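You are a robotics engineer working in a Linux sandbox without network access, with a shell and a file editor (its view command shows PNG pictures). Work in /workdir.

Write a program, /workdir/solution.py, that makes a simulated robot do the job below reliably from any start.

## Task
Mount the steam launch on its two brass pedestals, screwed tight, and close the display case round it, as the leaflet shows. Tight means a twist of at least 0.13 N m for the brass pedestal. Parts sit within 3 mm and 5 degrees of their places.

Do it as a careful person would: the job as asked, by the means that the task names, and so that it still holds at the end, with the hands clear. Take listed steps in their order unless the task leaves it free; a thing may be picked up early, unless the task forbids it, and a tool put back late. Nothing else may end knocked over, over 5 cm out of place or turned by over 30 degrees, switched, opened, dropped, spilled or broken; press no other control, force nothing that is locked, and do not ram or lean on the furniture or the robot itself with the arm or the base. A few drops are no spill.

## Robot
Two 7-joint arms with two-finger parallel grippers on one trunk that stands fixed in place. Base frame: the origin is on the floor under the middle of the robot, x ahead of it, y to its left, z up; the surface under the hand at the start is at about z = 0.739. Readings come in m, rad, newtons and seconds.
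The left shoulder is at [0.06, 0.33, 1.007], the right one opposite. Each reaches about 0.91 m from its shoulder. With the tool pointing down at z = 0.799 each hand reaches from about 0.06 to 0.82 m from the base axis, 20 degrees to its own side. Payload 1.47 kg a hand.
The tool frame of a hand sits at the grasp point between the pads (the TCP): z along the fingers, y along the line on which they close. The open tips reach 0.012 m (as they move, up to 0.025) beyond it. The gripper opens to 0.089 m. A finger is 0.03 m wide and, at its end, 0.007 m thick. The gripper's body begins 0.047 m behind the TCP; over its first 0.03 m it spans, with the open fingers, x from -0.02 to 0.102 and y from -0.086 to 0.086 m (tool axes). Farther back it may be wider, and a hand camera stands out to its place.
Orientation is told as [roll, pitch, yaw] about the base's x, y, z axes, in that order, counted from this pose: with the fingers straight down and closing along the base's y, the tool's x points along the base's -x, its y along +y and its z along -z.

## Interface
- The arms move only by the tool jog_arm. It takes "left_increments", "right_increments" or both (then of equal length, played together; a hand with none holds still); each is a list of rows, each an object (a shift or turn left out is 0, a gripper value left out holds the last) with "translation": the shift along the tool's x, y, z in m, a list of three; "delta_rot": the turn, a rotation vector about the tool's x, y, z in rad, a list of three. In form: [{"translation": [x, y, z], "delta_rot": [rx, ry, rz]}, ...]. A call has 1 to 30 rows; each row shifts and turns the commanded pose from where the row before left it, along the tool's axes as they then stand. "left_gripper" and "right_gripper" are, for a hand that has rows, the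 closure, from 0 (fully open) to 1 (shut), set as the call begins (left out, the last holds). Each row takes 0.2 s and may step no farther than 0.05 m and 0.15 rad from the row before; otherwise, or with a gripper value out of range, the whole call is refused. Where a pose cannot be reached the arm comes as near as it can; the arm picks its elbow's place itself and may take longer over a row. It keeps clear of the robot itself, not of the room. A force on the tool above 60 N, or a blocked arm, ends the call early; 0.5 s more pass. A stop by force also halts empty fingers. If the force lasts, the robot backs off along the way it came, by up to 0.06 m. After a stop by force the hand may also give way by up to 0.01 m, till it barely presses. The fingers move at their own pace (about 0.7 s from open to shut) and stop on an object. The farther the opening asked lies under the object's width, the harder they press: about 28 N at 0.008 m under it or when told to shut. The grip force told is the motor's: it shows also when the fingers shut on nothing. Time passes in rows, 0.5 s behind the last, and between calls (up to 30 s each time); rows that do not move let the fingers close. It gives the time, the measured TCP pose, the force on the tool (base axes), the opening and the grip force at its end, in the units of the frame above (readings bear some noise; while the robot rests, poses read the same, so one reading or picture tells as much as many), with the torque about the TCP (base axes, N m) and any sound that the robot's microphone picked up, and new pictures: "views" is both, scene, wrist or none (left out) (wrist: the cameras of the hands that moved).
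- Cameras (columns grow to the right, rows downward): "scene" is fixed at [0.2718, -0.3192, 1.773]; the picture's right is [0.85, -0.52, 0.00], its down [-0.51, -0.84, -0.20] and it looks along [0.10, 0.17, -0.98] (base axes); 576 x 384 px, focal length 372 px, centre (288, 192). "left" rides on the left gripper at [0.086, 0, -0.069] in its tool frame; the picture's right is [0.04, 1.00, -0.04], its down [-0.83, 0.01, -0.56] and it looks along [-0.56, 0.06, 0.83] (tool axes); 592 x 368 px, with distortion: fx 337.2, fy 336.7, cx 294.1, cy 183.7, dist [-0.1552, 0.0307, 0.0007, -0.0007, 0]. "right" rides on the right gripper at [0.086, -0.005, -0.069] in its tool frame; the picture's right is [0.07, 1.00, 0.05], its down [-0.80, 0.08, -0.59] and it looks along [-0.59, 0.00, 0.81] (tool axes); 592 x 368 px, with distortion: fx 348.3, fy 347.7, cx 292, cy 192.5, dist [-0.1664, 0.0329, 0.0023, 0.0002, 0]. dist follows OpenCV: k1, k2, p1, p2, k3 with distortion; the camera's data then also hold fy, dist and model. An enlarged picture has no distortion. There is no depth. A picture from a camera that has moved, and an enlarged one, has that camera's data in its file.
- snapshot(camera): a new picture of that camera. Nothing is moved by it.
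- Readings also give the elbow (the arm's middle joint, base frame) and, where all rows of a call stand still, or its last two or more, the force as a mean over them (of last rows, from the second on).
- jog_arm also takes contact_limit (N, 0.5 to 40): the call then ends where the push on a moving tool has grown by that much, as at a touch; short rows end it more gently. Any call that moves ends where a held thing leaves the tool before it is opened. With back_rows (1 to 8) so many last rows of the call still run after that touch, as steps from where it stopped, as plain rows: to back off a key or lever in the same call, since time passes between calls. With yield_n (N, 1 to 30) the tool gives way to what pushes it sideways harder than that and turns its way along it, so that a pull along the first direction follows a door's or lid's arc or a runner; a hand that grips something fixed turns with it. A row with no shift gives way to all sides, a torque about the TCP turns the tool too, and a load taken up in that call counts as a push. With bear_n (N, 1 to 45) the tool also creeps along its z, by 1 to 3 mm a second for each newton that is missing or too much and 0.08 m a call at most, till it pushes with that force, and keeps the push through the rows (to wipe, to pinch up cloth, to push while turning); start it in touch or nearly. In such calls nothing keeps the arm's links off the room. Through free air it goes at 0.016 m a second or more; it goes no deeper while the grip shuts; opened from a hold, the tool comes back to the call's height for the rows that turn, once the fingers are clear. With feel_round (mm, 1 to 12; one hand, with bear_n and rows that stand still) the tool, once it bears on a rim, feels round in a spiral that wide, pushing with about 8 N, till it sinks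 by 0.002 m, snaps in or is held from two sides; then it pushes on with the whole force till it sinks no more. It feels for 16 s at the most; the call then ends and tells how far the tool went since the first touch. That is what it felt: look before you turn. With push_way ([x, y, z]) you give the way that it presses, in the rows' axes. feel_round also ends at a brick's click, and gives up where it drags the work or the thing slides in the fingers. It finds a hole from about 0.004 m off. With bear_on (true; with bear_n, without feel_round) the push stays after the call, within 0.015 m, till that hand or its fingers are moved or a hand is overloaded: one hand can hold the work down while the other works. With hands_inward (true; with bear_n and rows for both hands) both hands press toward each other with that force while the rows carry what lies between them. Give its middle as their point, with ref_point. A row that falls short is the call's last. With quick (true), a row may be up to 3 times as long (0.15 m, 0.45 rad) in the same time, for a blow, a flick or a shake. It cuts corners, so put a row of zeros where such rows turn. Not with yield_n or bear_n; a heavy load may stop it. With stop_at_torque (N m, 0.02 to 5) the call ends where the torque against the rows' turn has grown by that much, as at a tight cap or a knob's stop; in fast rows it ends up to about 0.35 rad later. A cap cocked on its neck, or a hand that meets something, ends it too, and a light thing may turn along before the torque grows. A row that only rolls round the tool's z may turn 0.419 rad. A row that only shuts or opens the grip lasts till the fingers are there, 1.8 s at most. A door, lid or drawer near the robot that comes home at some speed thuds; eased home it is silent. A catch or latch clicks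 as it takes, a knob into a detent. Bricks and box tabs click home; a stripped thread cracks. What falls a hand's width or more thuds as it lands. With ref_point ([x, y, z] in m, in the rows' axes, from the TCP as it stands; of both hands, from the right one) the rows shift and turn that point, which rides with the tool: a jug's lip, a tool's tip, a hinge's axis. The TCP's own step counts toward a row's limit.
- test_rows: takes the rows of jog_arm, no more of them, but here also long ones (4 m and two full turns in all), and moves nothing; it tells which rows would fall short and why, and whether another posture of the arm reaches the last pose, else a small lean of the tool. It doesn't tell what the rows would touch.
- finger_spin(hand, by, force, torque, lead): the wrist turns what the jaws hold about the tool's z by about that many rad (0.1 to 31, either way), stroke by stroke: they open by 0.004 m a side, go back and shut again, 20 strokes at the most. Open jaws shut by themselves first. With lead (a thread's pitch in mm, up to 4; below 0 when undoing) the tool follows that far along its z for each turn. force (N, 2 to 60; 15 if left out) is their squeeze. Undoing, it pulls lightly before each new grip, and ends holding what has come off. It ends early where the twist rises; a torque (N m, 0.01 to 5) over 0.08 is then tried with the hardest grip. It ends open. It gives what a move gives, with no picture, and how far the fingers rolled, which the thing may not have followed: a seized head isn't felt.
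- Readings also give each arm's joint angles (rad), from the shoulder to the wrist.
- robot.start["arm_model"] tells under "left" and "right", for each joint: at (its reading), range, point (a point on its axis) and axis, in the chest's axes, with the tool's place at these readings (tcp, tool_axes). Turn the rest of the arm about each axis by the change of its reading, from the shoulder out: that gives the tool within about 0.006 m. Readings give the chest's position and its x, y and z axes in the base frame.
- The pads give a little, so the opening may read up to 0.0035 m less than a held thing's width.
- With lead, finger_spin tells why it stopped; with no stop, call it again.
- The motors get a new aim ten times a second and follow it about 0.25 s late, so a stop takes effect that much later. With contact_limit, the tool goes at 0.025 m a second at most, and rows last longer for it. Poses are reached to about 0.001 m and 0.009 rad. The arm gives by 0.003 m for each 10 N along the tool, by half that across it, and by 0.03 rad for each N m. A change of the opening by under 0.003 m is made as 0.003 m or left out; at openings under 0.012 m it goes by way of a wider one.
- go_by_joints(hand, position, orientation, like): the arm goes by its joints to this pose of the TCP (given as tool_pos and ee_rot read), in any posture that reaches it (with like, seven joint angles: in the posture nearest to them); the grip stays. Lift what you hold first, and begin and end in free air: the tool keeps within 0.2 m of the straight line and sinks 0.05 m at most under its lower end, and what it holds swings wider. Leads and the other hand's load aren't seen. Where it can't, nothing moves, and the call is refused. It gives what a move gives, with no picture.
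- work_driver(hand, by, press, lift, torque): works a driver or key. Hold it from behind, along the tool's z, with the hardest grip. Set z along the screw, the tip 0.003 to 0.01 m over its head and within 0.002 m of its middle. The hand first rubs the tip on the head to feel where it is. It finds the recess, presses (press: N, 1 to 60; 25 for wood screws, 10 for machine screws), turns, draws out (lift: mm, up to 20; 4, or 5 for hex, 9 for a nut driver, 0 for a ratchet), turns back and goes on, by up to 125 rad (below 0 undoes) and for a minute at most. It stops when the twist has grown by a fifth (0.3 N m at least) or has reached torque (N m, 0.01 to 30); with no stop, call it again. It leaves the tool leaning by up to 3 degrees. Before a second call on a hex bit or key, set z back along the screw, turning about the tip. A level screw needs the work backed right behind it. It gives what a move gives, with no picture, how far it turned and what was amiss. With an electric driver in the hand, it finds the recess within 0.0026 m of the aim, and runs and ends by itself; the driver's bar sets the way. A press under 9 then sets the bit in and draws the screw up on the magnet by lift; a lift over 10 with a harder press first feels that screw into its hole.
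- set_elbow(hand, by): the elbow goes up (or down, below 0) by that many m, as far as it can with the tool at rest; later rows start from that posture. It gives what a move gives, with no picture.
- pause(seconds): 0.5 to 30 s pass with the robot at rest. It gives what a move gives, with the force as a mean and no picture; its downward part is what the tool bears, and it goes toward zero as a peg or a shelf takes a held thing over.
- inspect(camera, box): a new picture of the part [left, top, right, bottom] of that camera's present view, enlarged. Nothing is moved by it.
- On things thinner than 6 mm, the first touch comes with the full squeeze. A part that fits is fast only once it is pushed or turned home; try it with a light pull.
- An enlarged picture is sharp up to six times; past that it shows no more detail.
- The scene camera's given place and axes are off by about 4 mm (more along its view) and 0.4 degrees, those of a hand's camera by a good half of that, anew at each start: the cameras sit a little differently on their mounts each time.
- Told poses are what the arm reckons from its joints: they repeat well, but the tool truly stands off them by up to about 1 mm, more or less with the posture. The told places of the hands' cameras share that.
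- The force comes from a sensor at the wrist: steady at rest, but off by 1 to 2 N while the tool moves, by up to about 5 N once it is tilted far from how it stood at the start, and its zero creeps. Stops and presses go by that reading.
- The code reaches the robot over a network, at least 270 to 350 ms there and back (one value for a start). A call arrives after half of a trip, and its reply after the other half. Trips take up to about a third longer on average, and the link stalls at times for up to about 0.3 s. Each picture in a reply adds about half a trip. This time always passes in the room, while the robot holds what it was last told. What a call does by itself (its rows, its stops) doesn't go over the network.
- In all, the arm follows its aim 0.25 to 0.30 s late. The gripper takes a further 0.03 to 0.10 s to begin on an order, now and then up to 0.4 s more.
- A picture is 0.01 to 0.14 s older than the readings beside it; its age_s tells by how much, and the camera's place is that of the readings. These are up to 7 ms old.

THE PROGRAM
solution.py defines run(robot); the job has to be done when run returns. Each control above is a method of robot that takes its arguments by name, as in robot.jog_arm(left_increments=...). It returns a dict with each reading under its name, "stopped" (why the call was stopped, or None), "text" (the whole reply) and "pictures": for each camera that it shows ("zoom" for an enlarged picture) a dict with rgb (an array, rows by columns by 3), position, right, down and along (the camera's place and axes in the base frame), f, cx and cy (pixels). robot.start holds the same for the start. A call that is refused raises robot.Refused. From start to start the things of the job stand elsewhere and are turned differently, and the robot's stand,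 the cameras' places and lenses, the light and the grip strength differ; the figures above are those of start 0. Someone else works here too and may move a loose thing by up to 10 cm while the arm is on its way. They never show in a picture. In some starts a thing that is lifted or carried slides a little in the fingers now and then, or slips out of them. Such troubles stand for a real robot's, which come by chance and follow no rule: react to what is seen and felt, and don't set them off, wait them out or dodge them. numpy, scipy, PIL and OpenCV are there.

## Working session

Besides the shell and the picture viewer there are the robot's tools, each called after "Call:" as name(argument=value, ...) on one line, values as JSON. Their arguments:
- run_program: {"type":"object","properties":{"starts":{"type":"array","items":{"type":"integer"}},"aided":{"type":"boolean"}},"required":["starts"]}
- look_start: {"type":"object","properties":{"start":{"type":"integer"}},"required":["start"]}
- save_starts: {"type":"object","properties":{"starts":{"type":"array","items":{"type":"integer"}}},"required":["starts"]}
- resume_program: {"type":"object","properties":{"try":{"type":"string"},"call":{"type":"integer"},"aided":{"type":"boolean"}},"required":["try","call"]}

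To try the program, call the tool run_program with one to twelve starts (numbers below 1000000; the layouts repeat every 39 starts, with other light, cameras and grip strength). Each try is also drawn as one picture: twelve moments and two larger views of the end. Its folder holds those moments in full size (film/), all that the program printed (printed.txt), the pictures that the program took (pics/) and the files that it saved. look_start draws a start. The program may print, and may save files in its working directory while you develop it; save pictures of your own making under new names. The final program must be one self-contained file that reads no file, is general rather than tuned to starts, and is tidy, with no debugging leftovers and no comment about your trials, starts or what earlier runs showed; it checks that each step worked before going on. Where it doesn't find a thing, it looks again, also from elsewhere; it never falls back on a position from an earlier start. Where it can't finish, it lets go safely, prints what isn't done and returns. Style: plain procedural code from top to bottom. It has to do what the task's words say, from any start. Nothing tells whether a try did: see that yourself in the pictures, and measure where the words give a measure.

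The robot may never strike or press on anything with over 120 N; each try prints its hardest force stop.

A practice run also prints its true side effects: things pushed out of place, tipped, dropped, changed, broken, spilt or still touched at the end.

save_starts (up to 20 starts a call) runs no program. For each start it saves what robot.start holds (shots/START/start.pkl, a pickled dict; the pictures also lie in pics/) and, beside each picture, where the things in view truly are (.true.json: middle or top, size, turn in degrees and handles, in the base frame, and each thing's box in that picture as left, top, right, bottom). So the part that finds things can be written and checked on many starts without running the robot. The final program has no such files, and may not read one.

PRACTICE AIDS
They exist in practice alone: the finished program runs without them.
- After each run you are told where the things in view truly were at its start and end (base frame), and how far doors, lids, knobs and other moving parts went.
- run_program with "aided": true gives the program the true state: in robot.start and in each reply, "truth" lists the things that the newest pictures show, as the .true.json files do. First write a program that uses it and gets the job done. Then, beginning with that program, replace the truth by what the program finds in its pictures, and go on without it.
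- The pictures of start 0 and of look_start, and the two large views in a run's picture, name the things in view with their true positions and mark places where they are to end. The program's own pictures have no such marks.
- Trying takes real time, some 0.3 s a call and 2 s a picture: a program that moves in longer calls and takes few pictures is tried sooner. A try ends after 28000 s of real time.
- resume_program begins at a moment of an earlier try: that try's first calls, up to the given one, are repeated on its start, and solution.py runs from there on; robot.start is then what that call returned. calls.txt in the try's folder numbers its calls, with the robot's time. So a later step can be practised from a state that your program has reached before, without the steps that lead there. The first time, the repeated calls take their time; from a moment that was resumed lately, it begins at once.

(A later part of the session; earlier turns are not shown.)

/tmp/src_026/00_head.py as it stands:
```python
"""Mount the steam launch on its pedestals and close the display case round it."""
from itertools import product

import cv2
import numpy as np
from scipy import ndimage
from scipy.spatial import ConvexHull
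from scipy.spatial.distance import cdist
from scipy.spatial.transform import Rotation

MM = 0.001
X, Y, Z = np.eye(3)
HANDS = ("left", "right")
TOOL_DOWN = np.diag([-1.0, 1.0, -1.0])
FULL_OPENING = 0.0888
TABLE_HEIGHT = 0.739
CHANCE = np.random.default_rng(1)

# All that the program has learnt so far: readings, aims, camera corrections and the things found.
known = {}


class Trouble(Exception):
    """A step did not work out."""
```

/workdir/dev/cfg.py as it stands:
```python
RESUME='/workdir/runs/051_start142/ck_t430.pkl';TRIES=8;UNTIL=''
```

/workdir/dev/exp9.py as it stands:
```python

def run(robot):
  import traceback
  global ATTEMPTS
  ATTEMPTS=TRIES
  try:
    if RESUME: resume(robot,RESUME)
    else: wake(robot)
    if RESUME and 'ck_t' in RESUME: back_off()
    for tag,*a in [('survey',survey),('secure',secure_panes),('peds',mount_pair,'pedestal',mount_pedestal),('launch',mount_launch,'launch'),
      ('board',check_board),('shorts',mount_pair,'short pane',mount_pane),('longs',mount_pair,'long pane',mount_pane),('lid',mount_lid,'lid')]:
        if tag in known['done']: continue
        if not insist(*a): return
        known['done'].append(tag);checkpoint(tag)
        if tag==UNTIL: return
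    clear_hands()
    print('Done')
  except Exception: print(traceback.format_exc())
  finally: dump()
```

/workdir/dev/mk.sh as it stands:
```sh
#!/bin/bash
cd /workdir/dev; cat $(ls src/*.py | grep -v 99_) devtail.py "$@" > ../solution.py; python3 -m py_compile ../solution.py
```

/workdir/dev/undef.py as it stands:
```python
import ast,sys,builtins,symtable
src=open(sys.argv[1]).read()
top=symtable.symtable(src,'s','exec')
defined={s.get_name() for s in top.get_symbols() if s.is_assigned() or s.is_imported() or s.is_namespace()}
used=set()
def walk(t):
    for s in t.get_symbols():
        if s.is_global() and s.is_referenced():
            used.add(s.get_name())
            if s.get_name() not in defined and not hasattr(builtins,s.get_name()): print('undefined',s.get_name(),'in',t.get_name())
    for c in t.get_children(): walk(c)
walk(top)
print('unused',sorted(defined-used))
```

```bash
cd /workdir/dev && cat res.sh final.sh && wc -l src/* && ls ../runs | tail -20
```

```text
#!/bin/bash
cd /workdir/dev; if [ "$1" = none ]; then echo "RESUME=None;TRIES=${2:-1};UNTIL='$3'" > cfg.py; else echo "RESUME='$(ls /workdir/runs/$1/ck_$2.pkl)';TRIES=${3:-1};UNTIL='$4'" > cfg.py; grep "checkpoint $2 " -h /workdir/runs/$1/*.txt; fi; ./mk.sh cfg.py exp9.py
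#!/bin/bash
cd /workdir/dev; python3 - "${1:-/workdir/solution.py}" <<'P'
import glob,re,sys
s='\n\n\n'.join(open(f).read().strip('\n') for f in sorted(glob.glob('src/*.py')))
s='\n'.join(l for l in s.split('\n') if not l.endswith('# DEV'))+'\n'
open(sys.argv[1],'w').write(re.sub(r'\n{4,}','\n\n\n',s))
P
python3 undef.py ${1:-/workdir/solution.py}; awk 'length>120{print FILENAME":"NR" long "length}' ${1:-/workdir/solution.py}; wc -l ${1:-/workdir/solution.py}
    28 src/00_head.py
    79 src/10_geom.py
   197 src/20_arm.py
    67 src/30_solids.py
   191 src/35_things.py
    92 src/40_camera.py
   145 src/45_colour.py
   117 src/50_fit.py
   174 src/55_glass.py
   292 src/60_plan.py
   169 src/65_grips.py
   294 src/70_find.py
   241 src/80_handle.py
   151 src/81_relay.py
   150 src/82_pedestal.py
    90 src/84_case.py
    82 src/90_job.py
    13 src/99_run.py
  2572 total
050_start129
050_start130
050_start132
050_start133
050_start134
050_start135
051_start136
051_start137
051_start138
051_start139
051_start140
051_start141
051_start142
051_start143
051_start144
051_start145
051_start146
051_start147
052_start142
053_start142
```

```bash
cd /workdir/dev && cp -r src /tmp/src_053 && ./res.sh none 6 && head -c 600 ../solution.py && cat exp9.py | head -80
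```

```text
"""Mount the steam launch on its pedestals and close the display case round it."""
from contextlib import suppress
from itertools import permutations, product

import cv2
import numpy as np
from scipy import ndimage
from scipy.spatial import ConvexHull
from scipy.spatial.distance import cdist
from scipy.spatial.transform import Rotation

MM = 0.001
X, Y, Z = np.eye(3)
HANDS = ("left", "right")
TOOL_DOWN = np.diag([-1.0, 1.0, -1.0])
FULL_OPENING = 0.0888
TABLE_HEIGHT = 0.739
ATTEMPTS = 14
CHANCE = np.random.default_rng(1)

# All that the program has learnt so far: readings, aims, camera correct
def run(robot):
  import traceback
  global ATTEMPTS
  ATTEMPTS=TRIES
  try:
    if RESUME: resume(robot,RESUME)
    else: wake(robot)
    if RESUME and 'ck_t' in RESUME: back_off()
    for tag,*a in [('survey',survey),('secure',secure_panes),('peds',mount_pair,'pedestal',mount_pedestal),('launch',mount_launch,'launch'),
      ('board',check_board),('shorts',mount_pair,'short pane',mount_pane),('longs',mount_pair,'long pane',mount_pane),('lid',mount_lid,'lid')]:
        if tag in known['done']: continue
        if not insist(*a): return
        known['done'].append(tag);checkpoint(tag)
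        if tag==UNTIL: return
    clear_hands()
    print('Done')
  except Exception: print(traceback.format_exc())
  finally: dump()
```

Call:
run_program(starts=[148,149,150,151,152,153,154,155,156,157,158,159], aided=true)

```text
start 148: the program ran to its end; ended at 1384 s after 572 calls; force stops 0; side effects: none; picture: runs/054_start148/film.png
truly, at the start (base frame, m): display case base middle [0.634, -0.018, 0.825], turned -85.0 degrees; model steam launch middle [0.472, 0.189, 0.796], turned -47.0 degrees; display case lid middle [0.62, -0.336, 0.773], turned -99.0 degrees; long pane middle [0.631, 0.329, 0.818], turned -5.0 degrees; short pane middle [0.687, 0.253, 0.814], turned -10.0 degrees; long pane middle [0.628, 0.295, 0.818], turned -5.0 degrees; short pane middle [0.689, 0.206, 0.818], turned -5.0 degrees; brass pedestal middle [0.484, -0.056, 0.769], turned 91.0 degrees; brass pedestal middle [0.523, -0.161, 0.769], turned 97.0 degrees; display case project board middle [0.583, 0.008, 0.762], turned -95.0 degrees
truly, at the end (base frame, m): display case base middle [0.637, -0.019, 0.825], turned -85.0 degrees; model steam launch middle [0.637, -0.019, 0.835], turned -85.0 degrees; display case lid middle [0.636, -0.019, 0.902], turned -85.0 degrees; long pane middle [0.586, -0.023, 0.835], turned -85.0 degrees; short pane middle [0.626, 0.111, 0.835], turned 5.0 degrees; long pane middle [0.687, -0.015, 0.835], turned 95.0 degrees; short pane middle [0.647, -0.149, 0.835], turned 5.0 degrees; brass pedestal middle [0.64, -0.063, 0.794], turned -155.0 degrees; brass pedestal middle [0.633, 0.024, 0.794], turned 37.0 degrees
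224 Trouble: the pedestal 2 slipped out of the fingers
322    [322] >> right hand out of reach, approached as far as the arm can: row 6 (row 6: the arm is stretched; short by 0.005 m and 0.0 rad)
572 Done

start 149: the program ran to its end; ended at 1846 s after 696 calls; force stops 0; side effects: none; picture: runs/054_start149/film.png
truly, at the start (base frame, m): display case base middle [0.525, 0.234, 0.817], turned -69.0 degrees; model steam launch middle [0.306, 0.298, 0.789], turned 96.0 degrees; display case lid middle [0.593, -0.114, 0.766], turned 125.0 degrees; long pane middle [0.424, 0.533, 0.81], turned 13.0 degrees; short pane middle [0.508, 0.47, 0.81], turned 13.0 degrees; long pane middle [0.432, 0.5, 0.81], turned 13.0 degrees; short pane middle [0.516, 0.436, 0.81], turned 13.0 degrees; brass pedestal middle [0.414, 0.127, 0.762], turned 28.0 degrees; brass pedestal middle [0.438, 0.064, 0.762], turned 108.0 degrees; display case project board middle [0.478, 0.216, 0.754], turned -77.0 degrees; display case leaflet middle [0.794, 0.252, 0.871], turned -72.0 degrees
truly, at the end (base frame, m): display case base middle [0.526, 0.235, 0.817], turned -69.0 degrees; model steam launch middle [0.526, 0.235, 0.827], turned -69.0 degrees; display case lid middle [0.594, -0.114, 0.766], turned 125.0 degrees; long pane middle [0.363, 0.276, 0.77], turned -75.0 degrees; short pane middle [0.572, 0.115, 0.827], turned 21.0 degrees; long pane middle [0.479, 0.217, 0.827], turned -69.0 degrees; short pane middle [0.48, 0.356, 0.827], turned 21.0 degrees; brass pedestal middle [0.541, 0.195, 0.786], turned 59.0 degrees; brass pedestal middle [0.51, 0.276, 0.786], turned 73.0 degrees; display case leaflet middle [0.794, 0.252, 0.871], turned -72.0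 degrees; display case project board middle [0.479, 0.216, 0.754], turned -77.0 degrees
85 Trouble: the pedestal 1 slipped out of the fingers
428 Trouble: the long pane 2 slipped out of the fingers
454 Trouble: the long pane 2 slipped out of the fingers
517 Trouble: the long pane 2 is not to be found
585 Trouble: the long pane 2 is not to be found
647 Trouble: the long pane 2 is not to be found
696 Trouble: the long pane 2 is not to be found

start 150: the program ran to its end; ended at 1143 s after 465 calls; force stops 0; side effects: none; picture: runs/054_start150/film.png
truly, at the start (base frame, m): display case base middle [0.481, -0.017, 0.813], turned -83.0 degrees; model steam launch middle [0.297, 0.003, 0.784], turned 83.0 degrees; display case lid middle [0.453, -0.392, 0.761], turned -35.0 degrees; long pane middle [0.443, 0.278, 0.806], turned -2.0 degrees; short pane middle [0.508, 0.193, 0.806], turned -2.0 degrees; long pane middle [0.442, 0.241, 0.806], turned -2.0 degrees; short pane middle [0.507, 0.157, 0.806], turned -2.0 degrees; brass pedestal middle [0.252, -0.176, 0.757], turned 103.0 degrees; brass pedestal middle [0.353, -0.199, 0.757], turned 50.0 degrees; display case project board middle [0.413, -0.047, 0.75], turned -92.0 degrees; display case leaflet middle [0.761, -0.07, 0.866], turned -92.0 degrees
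truly, at the end (base frame, m): display case base middle [0.483, -0.018, 0.813], turned -84.0 degrees; model steam launch middle [0.483, -0.018, 0.824], turned -84.0 degrees; display case lid middle [0.482, -0.019, 0.891], turned 96.0 degrees; long pane middle [0.533, -0.012, 0.823], turned -84.0 degrees; short pane middle [0.469, 0.111, 0.823], turned 6.0 degrees; long pane middle [0.432, -0.023, 0.823], turned -84.0 degrees; short pane middle [0.497, -0.148, 0.823], turned 6.0 degrees; brass pedestal middle [0.487, -0.062, 0.782], turned 8.0 degrees
465 Done

start 151: the program ran to its end; ended at 1000 s after 444 calls; force stops 0; side effects: none; picture: runs/054_start151/film.png
truly, at the start (base frame, m): display case base middle [0.489, 0.089, 0.823], turned 80.0 degrees; model steam launch middle [0.294, 0.169, 0.795], turned -96.0 degrees; display case lid middle [0.439, -0.226, 0.772], turned 178.0 degrees; long pane middle [0.426, 0.401, 0.816], turned 4.0 degrees; short pane middle [0.499, 0.324, 0.816], turned 4.0 degrees; long pane middle [0.428, 0.367, 0.816], turned 4.0 degrees; short pane middle [0.502, 0.29, 0.816], turned 4.0 degrees; brass pedestal middle [0.283, -0.028, 0.768], turned -29.0 degrees; brass pedestal middle [0.534, -0.106, 0.768], turned 10.0 degrees; display case project board middle [0.43, 0.077, 0.76], turned -86.0 degrees; blue club t-shirt middle [0.613, 0.638, 0.783], its own corners (two of the hem, then the upper outer ends) [[0.608, 0.719, 0.749], [0.635, 0.646, 0.749], [0.517, 0.611, 0.749], [0.679, 0.707, 0.75]], the middle of its top edge [0.571, 0.541, 0.749], 17% lying open; laundry basket middle [0.602, 0.646, 0.786], turned -174.0 degrees
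truly, at the end (base frame, m): display case base middle [0.49, 0.091, 0.823], turned 79.0 degrees; model steam launch middle [0.491, 0.091, 0.834], turned 79.0 degrees; display case lid middle [0.49, 0.09, 0.901], turned 79.0 degrees; long pane middle [0.54, 0.081, 0.834], turned -101.0 degrees; short pane middle [0.466, -0.037, 0.834], turned -11.0 degrees; long pane middle [0.441, 0.101, 0.834], turned -101.0 degrees; short pane middle [0.514, 0.218, 0.834], turned -11.0 degrees; brass pedestal middle [0.499, 0.134, 0.792], turned 4.0 degrees; blue club t-shirt middle [0.613, 0.638, 0.783], its own corners (two of the hem, then the upper outer ends) [[0.608, 0.719, 0.749], [0.635, 0.646, 0.749], [0.517, 0.611, 0.749], [0.679, 0.707, 0.75]], the middle of its top edge [0.571, 0.541, 0.749], 17% lying open; laundry basket middle [0.602, 0.646, 0.786], turned -174.0 degrees
444 Done

start 152: the program ran to its end; ended at 1209 s after 491 calls; force stops 0; side effects: none; picture: runs/054_start152/film.png
truly, at the start (base frame, m): display case base middle [0.537, -0.078, 0.825], turned -96.0 degrees; model steam launch middle [0.381, 0.125, 0.797], turned -40.0 degrees; display case lid middle [0.461, -0.393, 0.774], turned -127.0 degrees; long pane middle [0.531, 0.241, 0.818], turned -6.0 degrees; short pane middle [0.589, 0.155, 0.818], turned -6.0 degrees; long pane middle [0.528, 0.207, 0.818], turned -6.0 degrees; short pane middle [0.586, 0.121, 0.818], turned -6.0 degrees; brass pedestal middle [0.423, -0.195, 0.77], turned 110.0 degrees; brass pedestal middle [0.383, -0.235, 0.774], turned 49.0 degrees; display case project board middle [0.481, -0.072, 0.763], turned -96.0 degrees
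truly, at the end (base frame, m): display case base middle [0.538, -0.078, 0.825], turned -96.0 degrees; model steam launch middle [0.538, -0.078, 0.835], turned -96.0 degrees; display case lid middle [0.537, -0.078, 0.9], turned -96.0 degrees; long pane middle [0.488, -0.072, 0.835], turned -96.0 degrees; short pane middle [0.552, 0.048, 0.835], turned -6.0 degrees; long pane middle [0.587, -0.084, 0.835], turned 84.0 degrees; short pane middle [0.524, -0.204, 0.835], turned -6.0 degrees; brass pedestal middle [0.533, -0.121, 0.794], turned 161.0 degrees
78 Trouble: the pedestal 1 slipped out of the fingers
491 Done

start 153: the program ran to its end; ended at 1094 s after 443 calls; force stops 0; side effects: none; picture: runs/054_start153/film.png
truly, at the start (base frame, m): display case base middle [0.624, 0.197, 0.817], turned -86.0 degrees; model steam launch middle [0.391, 0.328, 0.773], turned 121.0 degrees; display case lid middle [0.602, -0.141, 0.767], turned -154.0 degrees; long pane middle [0.517, 0.517, 0.81], turned 10.0 degrees; short pane middle [0.595, 0.45, 0.81], turned 10.0 degrees; long pane middle [0.522, 0.484, 0.81], turned 10.0 degrees; short pane middle [0.601, 0.417, 0.81], turned 10.0 degrees; brass pedestal middle [0.42, 0.165, 0.763], turned -16.0 degrees; brass pedestal middle [0.535, 0.054, 0.763], turned -36.0 degrees
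truly, at the end (base frame, m): display case base middle [0.625, 0.197, 0.817], turned -86.0 degrees; model steam launch middle [0.625, 0.196, 0.827], turned -86.0 degrees; display case lid middle [0.624, 0.197, 0.892], turned -86.0 degrees; long pane middle [0.576, 0.193, 0.827], turned -86.0 degrees; short pane middle [0.634, 0.071, 0.827], turned 4.0 degrees; long pane middle [0.673, 0.201, 0.827], turned 94.0 degrees; short pane middle [0.615, 0.322, 0.827], turned 4.0 degrees; brass pedestal middle [0.628, 0.154, 0.787], turned -125.0 degrees; brass pedestal middle [0.621, 0.239, 0.787], turned 52.0 degrees
319 Trouble: the long pane 1 slipped out of the fingers
443 Done

start 154: the program ran to its end; ended at 1174 s after 468 calls; force stops 0; side effects: pedestal was turned back after it was tightened; picture: runs/054_start154/film.png
truly, at the start (base frame, m): display case base middle [0.55, 0.016, 0.821], turned -93.0 degrees; model steam launch middle [0.386, 0.193, 0.795], turned -80.0 degrees; display case lid middle [0.507, -0.304, 0.769], turned -164.0 degrees; long pane middle [0.487, 0.351, 0.813], turned 2.0 degrees; short pane middle [0.559, 0.271, 0.813], turned 2.0 degrees; long pane middle [0.489, 0.316, 0.813], turned 2.0 degrees; short pane middle [0.56, 0.237, 0.813], turned 2.0 degrees; brass pedestal middle [0.316, -0.068, 0.757], turned -136.0 degrees; brass pedestal middle [0.445, -0.135, 0.765], turned 42.0 degrees; display case project board middle [0.482, 0.026, 0.758], turned -88.0 degrees
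truly, at the end (base frame, m): display case base middle [0.55, 0.015, 0.821], turned -93.0 degrees; model steam launch middle [0.55, 0.015, 0.831], turned -93.0 degrees; display case lid middle [0.55, 0.015, 0.898], turned -93.0 degrees; long pane middle [0.601, 0.012, 0.831], turned -93.0 degrees; short pane middle [0.543, -0.115, 0.831], turned 177.0 degrees; long pane middle [0.5, 0.017, 0.831], turned -93.0 degrees; short pane middle [0.558, 0.144, 0.831], turned -3.0 degrees; brass pedestal middle [0.553, 0.058, 0.79], turned -45.0 degrees; brass pedestal middle [0.548, -0.029, 0.79], turned 85.0 degrees
468 Done

start 155: the program ran to its end; ended at 1070 s after 447 calls; force stops 0; side effects: none; picture: runs/054_start155/film.png
truly, at the start (base frame, m): display case base middle [0.561, 0.066, 0.817], turned -97.0 degrees; model steam launch middle [0.397, 0.162, 0.789], turned 98.0 degrees; display case lid middle [0.596, -0.293, 0.766], turned 17.0 degrees; long pane middle [0.508, 0.374, 0.81], turned 7.0 degrees; short pane middle [0.584, 0.304, 0.81], turned 7.0 degrees; long pane middle [0.513, 0.34, 0.81], turned 7.0 degrees; short pane middle [0.589, 0.269, 0.81], turned 7.0 degrees; brass pedestal middle [0.324, 0.156, 0.75], turned 159.0 degrees; brass pedestal middle [0.476, -0.118, 0.762], turned 6.0 degrees; display case project board middle [0.53, 0.058, 0.755], turned -83.0 degrees; blue club t-shirt middle [0.682, 0.615, 0.778], its own corners (two of the hem, then the upper outer ends) [[0.675, 0.695, 0.745], [0.704, 0.623, 0.744], [0.587, 0.585, 0.744], [0.746, 0.685, 0.746]], the middle of its top edge [0.642, 0.516, 0.745], 17% lying open; laundry basket middle [0.671, 0.622, 0.784], turned -172.0 degrees
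truly, at the end (base frame, m): display case base middle [0.56, 0.066, 0.817], turned -97.0 degrees; model steam launch middle [0.561, 0.065, 0.827], turned -97.0 degrees; display case lid middle [0.56, 0.066, 0.892], turned 83.0 degrees; long pane middle [0.609, 0.06, 0.827], turned -97.0 degrees; short pane middle [0.545, -0.06, 0.827], turned -7.0 degrees; long pane middle [0.512, 0.071, 0.827], turned -97.0 degrees; short pane middle [0.576, 0.192, 0.827], turned -7.0 degrees; brass pedestal middle [0.555, 0.023, 0.786], turned 134.0 degrees; brass pedestal middle [0.566, 0.108, 0.786], turned -60.0 degrees
447 Done

start 156: the program ran to its end; ended at 1043 s after 404 calls; force stops 0; side effects: long pane is still touched; picture: runs/054_start156/film.png
truly, at the start (base frame, m): display case base middle [0.437, -0.066, 0.817], turned -80.0 degrees; model steam launch middle [0.271, 0.125, 0.789], turned 87.0 degrees; display case lid middle [0.392, -0.388, 0.766], turned 6.0 degrees; long pane middle [0.449, 0.26, 0.81], turned -3.0 degrees; short pane middle [0.511, 0.176, 0.81], turned -3.0 degrees; long pane middle [0.447, 0.226, 0.81], turned -3.0 degrees; short pane middle [0.509, 0.142, 0.81], turned -3.0 degrees; brass pedestal middle [0.466, 0.12, 0.763], turned 97.0 degrees; brass pedestal middle [0.308, -0.197, 0.763], turned 23.0 degrees; display case project board middle [0.412, -0.054, 0.755], turned -93.0 degrees; display case leaflet middle [0.766, -0.07, 0.872], turned -85.0 degrees
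truly, at the end (base frame, m): display case base middle [0.437, -0.067, 0.817], turned -80.0 degrees; model steam launch middle [0.437, -0.066, 0.827], turned -80.0 degrees; display case lid middle [0.392, -0.388, 0.766], turned 6.0 degrees; long pane middle [0.449, 0.259, 0.81], turned -3.0 degrees; short pane middle [0.459, -0.192, 0.827], turned 10.0 degrees; long pane middle [0.418, -0.07, 0.951], turned -80.0 degrees; short pane middle [0.415, 0.059, 0.827], turned 10.0 degrees; display case project board middle [0.412, -0.055, 0.755], turned -93.0 degrees; display case leaflet middle [0.766, -0.07, 0.872], turned -85.0 degrees
173 Trouble: there is no way to carry the pedestal 2
399    [399] >> right hand out of reach, approached as far as the arm can: row 13 (row 13: the arm would meet the robot's body; short by 0.007 m and 0.07 rad)
399 Trouble: the right hand was stopped on its way
400    [400] >> right hand out of reach, approached as far as the arm can: row 1 (row 1: the arm would meet the robot's body; short by 0.031 m and 0.0 rad)
400 Trouble: the right hand was stopped on its way
401    [401] >> right hand out of reach, approached as far as the arm can: row 1 (row 1: the arm would meet the robot's body; short by 0.031 m and 0.0 rad)
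401 Trouble: the right hand was stopped on its way
402    [402] >> right hand out of reach, approached as far as the arm can: row 1 (row 1: the arm would meet the robot's body; short by 0.031 m and 0.0 rad)
402 Trouble: the right hand was stopped on its way
403    [403] >> right hand out of reach, approached as far as the arm can: row 1 (row 1: the arm would meet the robot's body; short by 0.031 m and 0.0 rad)
403 Trouble: the right hand was stopped on its way
404    [404] >> right hand out of reach, approached as far as the arm can: row 1 (row 1: the arm would meet the robot's body; short by 0.031 m and 0.0 rad)
404 Trouble: the right hand was stopped on its way

start 157: the program ran to its end; ended at 1183 s after 507 calls; force stops 0; side effects: none; picture: runs/054_start157/film.png
truly, at the start (base frame, m): display case base middle [0.571, -0.05, 0.828], turned -96.0 degrees; model steam launch middle [0.437, 0.124, 0.783], turned -135.0 degrees; display case lid middle [0.516, -0.354, 0.777], turned 77.0 degrees; long pane middle [0.615, 0.267, 0.821], turned -13.0 degrees; short pane middle [0.662, 0.173, 0.821], turned -13.0 degrees; long pane middle [0.607, 0.234, 0.821], turned -13.0 degrees; short pane middle [0.654, 0.14, 0.821], turned -13.0 degrees; brass pedestal middle [0.433, -0.128, 0.773], turned 105.0 degrees; brass pedestal middle [0.405, -0.306, 0.773], turned 68.0 degrees; display case project board middle [0.524, -0.039, 0.766], turned -103.0 degrees
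truly, at the end (base frame, m): display case base middle [0.572, -0.051, 0.828], turned -96.0 degrees; model steam launch middle [0.573, -0.051, 0.838], turned -96.0 degrees; display case lid middle [0.572, -0.051, 0.904], turned 84.0 degrees; long pane middle [0.523, -0.046, 0.838], turned -96.0 degrees; short pane middle [0.585, 0.077, 0.838], turned -6.0 degrees; long pane middle [0.622, -0.055, 0.838], turned 84.0 degrees; short pane middle [0.56, -0.179, 0.838], turned 174.0 degrees; brass pedestal middle [0.568, -0.094, 0.797], turned -148.0 degrees
507 Done

start 158: the program ran to its end; ended at 1026 s after 440 calls; force stops 0; side effects: none; picture: runs/054_start158/film.png
truly, at the start (base frame, m): display case base middle [0.517, 0.122, 0.809], turned -81.0 degrees; model steam launch middle [0.278, 0.094, 0.771], turned 105.0 degrees; display case lid middle [0.43, -0.168, 0.759], turned -174.0 degrees; long pane middle [0.454, 0.421, 0.802], turned 3.0 degrees; short pane middle [0.523, 0.345, 0.802], turned 3.0 degrees; long pane middle [0.455, 0.387, 0.802], turned 3.0 degrees; short pane middle [0.524, 0.312, 0.802], turned 3.0 degrees; brass pedestal middle [0.316, 0.241, 0.756], turned 74.0 degrees; brass pedestal middle [0.363, -0.027, 0.759], turned 153.0 degrees; display case project board middle [0.45, 0.108, 0.749], turned -87.0 degrees
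truly, at the end (base frame, m): display case base middle [0.519, 0.122, 0.809], turned -81.0 degrees; model steam launch middle [0.519, 0.122, 0.819], turned -81.0 degrees; display case lid middle [0.518, 0.122, 0.884], turned -81.0 degrees; long pane middle [0.566, 0.13, 0.819], turned -81.0 degrees; short pane middle [0.538, -0.001, 0.819], turned 8.0 degrees; long pane middle [0.471, 0.115, 0.819], turned -81.0 degrees; short pane middle [0.499, 0.246, 0.819], turned 9.0 degrees
440 Done

start 159: the program ran to its end; ended at 1106 s after 447 calls; force stops 0; side effects: none; picture: runs/054_start159/film.png
truly, at the start (base frame, m): display case base middle [0.621, 0.051, 0.815], turned -72.0 degrees; model steam launch middle [0.402, 0.115, 0.769], turned 77.0 degrees; display case lid middle [0.622, -0.261, 0.763], turned 21.0 degrees; long pane middle [0.514, 0.371, 0.808], turned 13.0 degrees; short pane middle [0.6, 0.305, 0.808], turned 13.0 degrees; long pane middle [0.522, 0.337, 0.808], turned 13.0 degrees; short pane middle [0.608, 0.271, 0.808], turned 13.0 degrees; brass pedestal middle [0.445, -0.057, 0.759], turned 71.0 degrees; brass pedestal middle [0.569, -0.097, 0.759], turned -2.0 degrees; display case project board middle [0.568, 0.045, 0.751], turned -77.0 degrees
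truly, at the end (base frame, m): display case base middle [0.622, 0.051, 0.815], turned -72.0 degrees; model steam launch middle [0.623, 0.05, 0.826], turned -72.0 degrees; display case lid middle [0.623, 0.051, 0.894], turned -72.0 degrees; long pane middle [0.574, 0.035, 0.826], turned -72.0 degrees; short pane middle [0.581, 0.176, 0.826], turned 18.0 degrees; long pane middle [0.671, 0.066, 0.826], turned 108.0 degrees; short pane middle [0.664, -0.075, 0.826], turned -162.0 degrees; brass pedestal middle [0.636, 0.008, 0.784], turned -36.0 degrees
447 Done
```

```bash
cd /workdir/dev && cat src/00_head.py src/10_geom.py src/20_arm.py src/30_solids.py
```

```text
"""Mount the steam launch on its pedestals and close the display case round it."""
from contextlib import suppress
from itertools import permutations, product

import cv2
import numpy as np
from scipy import ndimage
from scipy.spatial import ConvexHull
from scipy.spatial.distance import cdist
from scipy.spatial.transform import Rotation

MM = 0.001
X, Y, Z = np.eye(3)
HANDS = ("left", "right")
TOOL_DOWN = np.diag([-1.0, 1.0, -1.0])
FULL_OPENING = 0.0888
TABLE_HEIGHT = 0.739
ATTEMPTS = 14
CHANCE = np.random.default_rng(1)

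# All that the program has learnt so far: readings, aims, camera corrections and the things found.
known = {}


class Trouble(Exception):
    """A step did not work out."""


# ---------------------------------------------------------------- geometry

def unit(v):
    v = np.asarray(v, float)
    return v / np.maximum(np.linalg.norm(v, axis=-1, keepdims=True), 1e-12)


def pose(rotation, position):
    out = np.zeros(np.shape(position)[:-1] + (4, 4))
    out[..., :3, :3], out[..., :3, 3], out[..., 3, 3] = rotation, position, 1
    return out


def shift(v):
    return pose(np.eye(3), v)


def raised(frame, height, up=Z):
    return shift(height * up) @ frame


def over(frame, other_frame, up=Z):
    return (frame - other_frame)[:3, 3] @ up


def turn(vector):
    return pose(cv2.Rodrigues(np.array(vector, float))[0], (0, 0, 0))


def turn_about(point, vector):
    return shift(point) @ turn(vector) @ shift(-np.asarray(point))


def nudge(values):
    """Poses from rows of a shift and a rotation vector."""
    values = np.array(values, float)
    rotations = Rotation.from_rotvec(values[..., 3:].reshape(-1, 3)).as_matrix()
    return pose(rotations.reshape(values.shape[:-1] + (3, 3)), values[..., :3])


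def inverse(frame):
    return pose(frame[:3, :3].T, -frame[:3, :3].T @ frame[:3, 3])


def carry(frame, points):
    return np.asarray(points) @ frame[:3, :3].T + frame[:3, 3]


def turn_of(frame):
    return Rotation.from_matrix(frame[:3, :3]).as_rotvec()


def heading(v):
    return np.arctan2(v[1], v[0])


def level(angle):
    return np.array([np.cos(angle), np.sin(angle), 0.0])


def wrap(angle):
    return (angle + np.pi) % (2 * np.pi) - np.pi


def angle_between(a, b):
    return np.arctan2(np.linalg.norm(np.cross(a, b)), np.dot(a, b))


def apart(a, b):
    """Distance and angle between two poses."""
    return np.linalg.norm(a[:3, 3] - b[:3, 3]), np.linalg.norm(turn_of(inverse(a) @ b))


def between(a, b, share):
    out = a @ turn(share * turn_of(inverse(a) @ b))
    out[:3, 3] += share * (b[:3, 3] - a[:3, 3])
    return out


# ---------------------------------------------------------------- the arms

def measure_arm(start, hand):
    """The arm's joints, tool and link lengths with all joints at zero, in the base frame."""
    model = start["arm_model"][hand]
    moved = shift(start["chest position"])
    points, axes = [], []
    for point, axis, at in zip(model["point"], model["axis"], model["at"]):
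        points.append(carry(moved, point))
        axes.append(moved[:3, :3] @ unit(axis))
        moved = moved @ turn_about(point, -at * unit(axis))
    tool = moved @ pose(Rotation.from_matrix(np.transpose(model["tool_axes"])).as_matrix(), model["tcp"])
    return {"points": np.array(points), "axes": np.array(axes), "tool": tool, "range": np.array(model["range"]),
            "upper": points[3] - points[1], "fore": points[5] - points[3], "wrist": tool[:3, 3] - points[5]}


def arm_at(hand, joints):
    """Elbow, wrist and tool pose at these joint angles."""
    arm = known["arm"][hand]
    moved, places = np.eye(4), []
    for point, axis, angle in zip(arm["points"], arm["axes"], joints):
        places.append(carry(moved, point))
        moved = moved @ turn_about(point, angle * axis)
    return places[3], places[5], moved @ arm["tool"]


def postures(hand, tools):
    """For each tool pose, with the elbow up: joint angles, reach to spare, elbow and wrist."""
    arm = known["arm"][hand]
    tools = np.reshape(tools, (-1, 4, 4))
    shoulder = arm["points"][1]
    upper, fore = np.linalg.norm(arm["upper"]), np.linalg.norm(arm["fore"])
    upper_lean, fore_lean = (np.arctan2(arm[link][0], arm[link][2]) for link in ("upper", "fore"))
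    along = tools[:, :3, 2]
    heel = tools[:, :3, 3] - arm["wrist"][2] * along - shoulder
    forearm = unit(heel * (1, 1, 0))
    for _ in range(10):
        hinge = unit(np.cross(forearm, along))
        inward = np.cross(hinge, along)
        wrist = heel - arm["wrist"][0] * inward
        span = np.linalg.norm(wrist, axis=1)
        outward = unit(wrist * (1, 1, 0))
        slope = np.arccos(wrist[:, 2] / span)
        upper_slope = slope - np.arccos(np.clip((upper ** 2 + span ** 2 - fore ** 2) / (2 * upper * span), -1, 1))
        fore_slope = slope + np.arccos(np.clip((fore ** 2 + span ** 2 - upper ** 2) / (2 * fore * span), -1, 1))
        pitch = (fore_slope - fore_lean)[:, None]
        forearm = np.sin(pitch) * outward + np.cos(pitch) * Z
    side = np.cross(Z, outward)

    def signed(a, b, axis):
        return np.arctan2(np.sum(np.cross(a, b) * axis, 1), np.sum(a * b, 1))

    joints = np.stack([np.arctan2(outward[:, 1], outward[:, 0]), upper_slope - upper_lean, 0 * span,
                       pitch[:, 0] - upper_slope + upper_lean, signed(side, hinge, forearm),
                       signed(forearm, along, hinge), signed(-inward, tools[:, :3, 0], along)], 1)
    joints *= np.sign(arm["axes"].sum(1))
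    elbow = upper * (np.sin(upper_slope)[:, None] * outward + np.cos(upper_slope)[:, None] * Z)
    return joints, upper + fore - span, elbow + shoulder, wrist + shoulder


def act(control, **arguments):
    """Call one of the robot's controls and keep track of what is held and mounted."""
    reply = getattr(known["robot"], control)(**arguments)
    known["reading"].update(reply)
    for name, seat in known["mounted"].items():
        known["at"][name] = known["at"]["base"] @ seat
    for hand, (name, grip) in known["held"].items():
        known["at"][name] = tool_pose(hand) @ grip
        if opening(hand) < 0.4 * known["width"]:
            known.update(held={}, aim={arm: tool_pose(arm) for arm in HANDS})
            known["lost"].add(name)
            raise Trouble(f"the {name} slipped out of the fingers")
    return reply


def tool_pose(hand):
    reading = known["reading"]
    return pose(Rotation.from_euler("xyz", reading[hand + "_ee_rot"]).as_matrix() @ TOOL_DOWN,
                reading[hand + "_tool_pos"])


def shoulder_of(hand):
    return known["arm"][hand]["points"][1]


def joints_of(hand):
    return np.array(known["reading"][hand + "_joint angles"])


def opening(hand):
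    return known["reading"][hand + "_grip_width"]


def force(hand):
    return np.array(known["reading"][hand + "_contact_force"])


def twist(hand):
    return known["reading"][hand + "_wrist_torque"][2]


def follow(hand, path, width=None, **options):
    """Send one row for each pose of the path. True if nothing stopped it."""
    if width is not None:
        options[hand + "_gripper"] = float(np.clip(1 - width / FULL_OPENING, 0, 1))
    for first in range(0, len(path), 30):
        rows = []
        for goal in path[first:first + 30]:
            step = inverse(known["aim"][hand]) @ goal
            rows.append({"translation": step[:3, 3].round(7).tolist(), "delta_rot": turn_of(step).round(7).tolist()})
            known["aim"][hand] = goal
        reply = act("jog_arm", **{hand + "_increments": rows}, **options)
        if reply["stopped"] or "out of reach" in reply["text"]:
            known["aim"][hand] = tool_pose(hand)
            return False
    return True


def line(a, b, step=0.04, swing=0.13):
    distance, angle = apart(a, b)
    count = max(1, int(np.ceil(max(distance / step, angle / swing))))
    return [between(a, b, (i + 1) / count) for i in range(count)]


def move(hand, goal, step=0.04, swing=0.13, **options):
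    return follow(hand, line(known["aim"][hand], goal, step, swing), **options)


def steady(hand, share):
    """The motors move in small steps, so a single reading tells only roughly where the tool is aimed."""
    known["aim"][hand] = between(known["aim"][hand], tool_pose(hand), share)


def glide(hand, goal, step=0.03):
    """Go straight to a goal in free air."""
    if not move(hand, goal, step):
        raise Trouble(f"the {hand} hand was stopped on its way")
    steady(hand, 0.4)


def lift(hand, height, step=0.012, up=Z):
    return move(hand, raised(known["aim"][hand], height, up), step)


def press(hand, newtons, idle, most=0.012, up=Z):
    """Push down, by the most at most, till the upward force is that much over its idle reading. True if it is."""
    start = known["aim"][hand]
    while (missing := newtons - force(hand) @ up + idle) > 0 and over(start, known["aim"][hand], up) < most:
        if not lift(hand, -np.clip(0.4 * missing, 1.2, 3) * MM, 0.0015, up):
            raise Trouble(f"the {hand} hand could not press on")
    return missing <= 0


def lower(hand, depth, newtons, step=0.004, up=Z):
    """Go straight down by the depth or till the tool rests on something. True if it went all the way.

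    On a slanting or level way, the tool rides up on what it brushes.
    """
    idle, goal = force(hand) @ up, raised(known["aim"][hand], -depth, up)
    while over(known["aim"][hand], goal, up) > 0 and not move(hand, goal, step, contact_limit=newtons):
        if "row's line" not in known["reading"]["text"]:
            raise Trouble(f"the {hand} hand was stopped on its way down")
        touch = tool_pose(hand)
        goal = raised(goal, max(0, over(touch, goal) - over(touch, goal, up) * up[2]))
        known["aim"][hand] = pose(touch[:3, :3], goal[:3, 3] + over(touch, goal, up) * up)
        if press(hand, newtons, idle, (1.5 + 0.4 * newtons) * MM, up) or over(touch, tool_pose(hand), up) < MM:
            return False
    return True


def relieve(hand):
    """Stop pushing down."""
    if (give := over(tool_pose(hand), known["aim"][hand])) > MM:
        lift(hand, give)


def set_fingers(hand, width):
    follow(hand, [known["aim"][hand]] * 2, width)


def camera_pose(picture):
    axes = np.transpose([picture["right"], picture["down"], picture["along"]])
    return pose(Rotation.from_matrix(axes).as_matrix(), picture["position"])


def wake(robot):
    start = robot.start
    known.clear()
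    known.update(robot=robot, reading=dict(start), lens=start["pictures"], size=1.01, leaflet=0, pushed=np.eye(4),
                 at={}, held={}, taken={}, mounted={}, lost=set(), felt={}, parked={}, tried=[], failed=[],
                 done=[],  # DEV
                 fix={camera: np.zeros(7) for camera in start["pictures"]},
                 arm={hand: measure_arm(start, hand) for hand in HANDS})
    known["aim"] = {hand: tool_pose(hand) for hand in HANDS}
    known["mount"] = {hand: inverse(tool_pose(hand)) @ camera_pose(start["pictures"][hand]) for hand in HANDS}


# ---------------------------------------------------------------- shapes

def hull_planes(points):
    return np.unique(ConvexHull(np.reshape(points, (-1, 3))).equations.round(7), axis=0)


def loft(rings, paint, convex=True):
    """A solid through anticlockwise rings of points (mm): its edges, faces and convex pieces."""
    rings = np.array(rings, float) * MM
    ahead = np.roll(rings, -1, 1)
    areas = np.cross(ahead[1:] - rings[:-1], rings[1:] - ahead[:-1]) / 2
    sides = unit(areas)
    caps = [unit(np.cross(rings[i], ahead[i]).sum(0)) * np.ones_like(rings[:1]) for i in (0, -1)]
    faces = np.concatenate([-caps[0], sides, caps[1]])
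    round_edges = np.stack([rings, ahead, faces[1:], faces[:-1]], 2).reshape(-1, 4, 3)
    up_edges = np.stack([rings[:-1], rings[1:], np.roll(sides, 1, 1), sides], 2).reshape(-1, 4, 3)
    pieces = [rings] if convex else [rings[i:i + 2] for i in range(len(rings) - 1)]
    return {"rings": rings, "edges": np.concatenate([round_edges, up_edges]), "paint": paint,
            "pieces": [hull_planes(piece) for piece in pieces]}


def prism(outline, low, high, paint):
    outline = np.array(outline, float)
    if cv2.contourArea(outline.astype(np.float32), True) < 0:
        outline = outline[::-1]
    return loft([[(x, y, z) for x, y in outline] for z in (low, high)], paint)


def block(xs, ys, zs, paint):
    return prism([(xs[0], ys[0]), (xs[1], ys[0]), (xs[1], ys[1]), (xs[0], ys[1])], *zs, paint)


def slab(half_length, half_width, low, high, paint):
    return block((-half_length, half_length), (-half_width, half_width), (low, high), paint)


def turned(x, profile, paint, sides=24, convex=True):
    """A solid of revolution about an upright axis at x; the profile lists (radius, height)."""
    angles = (np.arange(sides) + 0.5) * 2 * np.pi / sides
    return loft([[(x + r * np.cos(a), r * np.sin(a), z) for a in angles] for r, z in profile], paint, convex)


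def hidden(eye, points, pieces):
    """Which points lie behind or within one of the convex pieces, as seen from the eye."""
    out = np.zeros(len(points), bool)
    for planes in pieces:
        at_eye = planes[:, :3] @ eye + planes[:, 3] + 0.05 * MM
        slope = (points - eye) @ planes[:, :3].T
        share = -at_eye / np.where(slope == 0, 1e-12, slope)
        enters = np.where(slope < 0, share, 0).max(1)
        leaves = np.where(slope >= 0, share, 1).min(1)
        out |= np.maximum(enters, 0) < np.minimum(leaves, 1)
    return out


def tip_length(width):
    """How far the finger tips reach beyond the TCP at this opening."""
    return np.sqrt(0.055 ** 2 - (width / 2 - 0.009) ** 2) - 0.0297


def finger_corners(width):
    """The corners of each finger, a little oversize, in the tool's frame."""
    gap, tip = width / 2 / MM - 1.5, tip_length(width) / MM + 2
    return MM * np.array([[(x, side * (gap + y), tip - z) for x in (-18, 18) for y, z in
                           ((0, 0), (10, 0), (22, 25), (48, 55), (48, 80), (0, 80))] for side in (-1, 1)])
```

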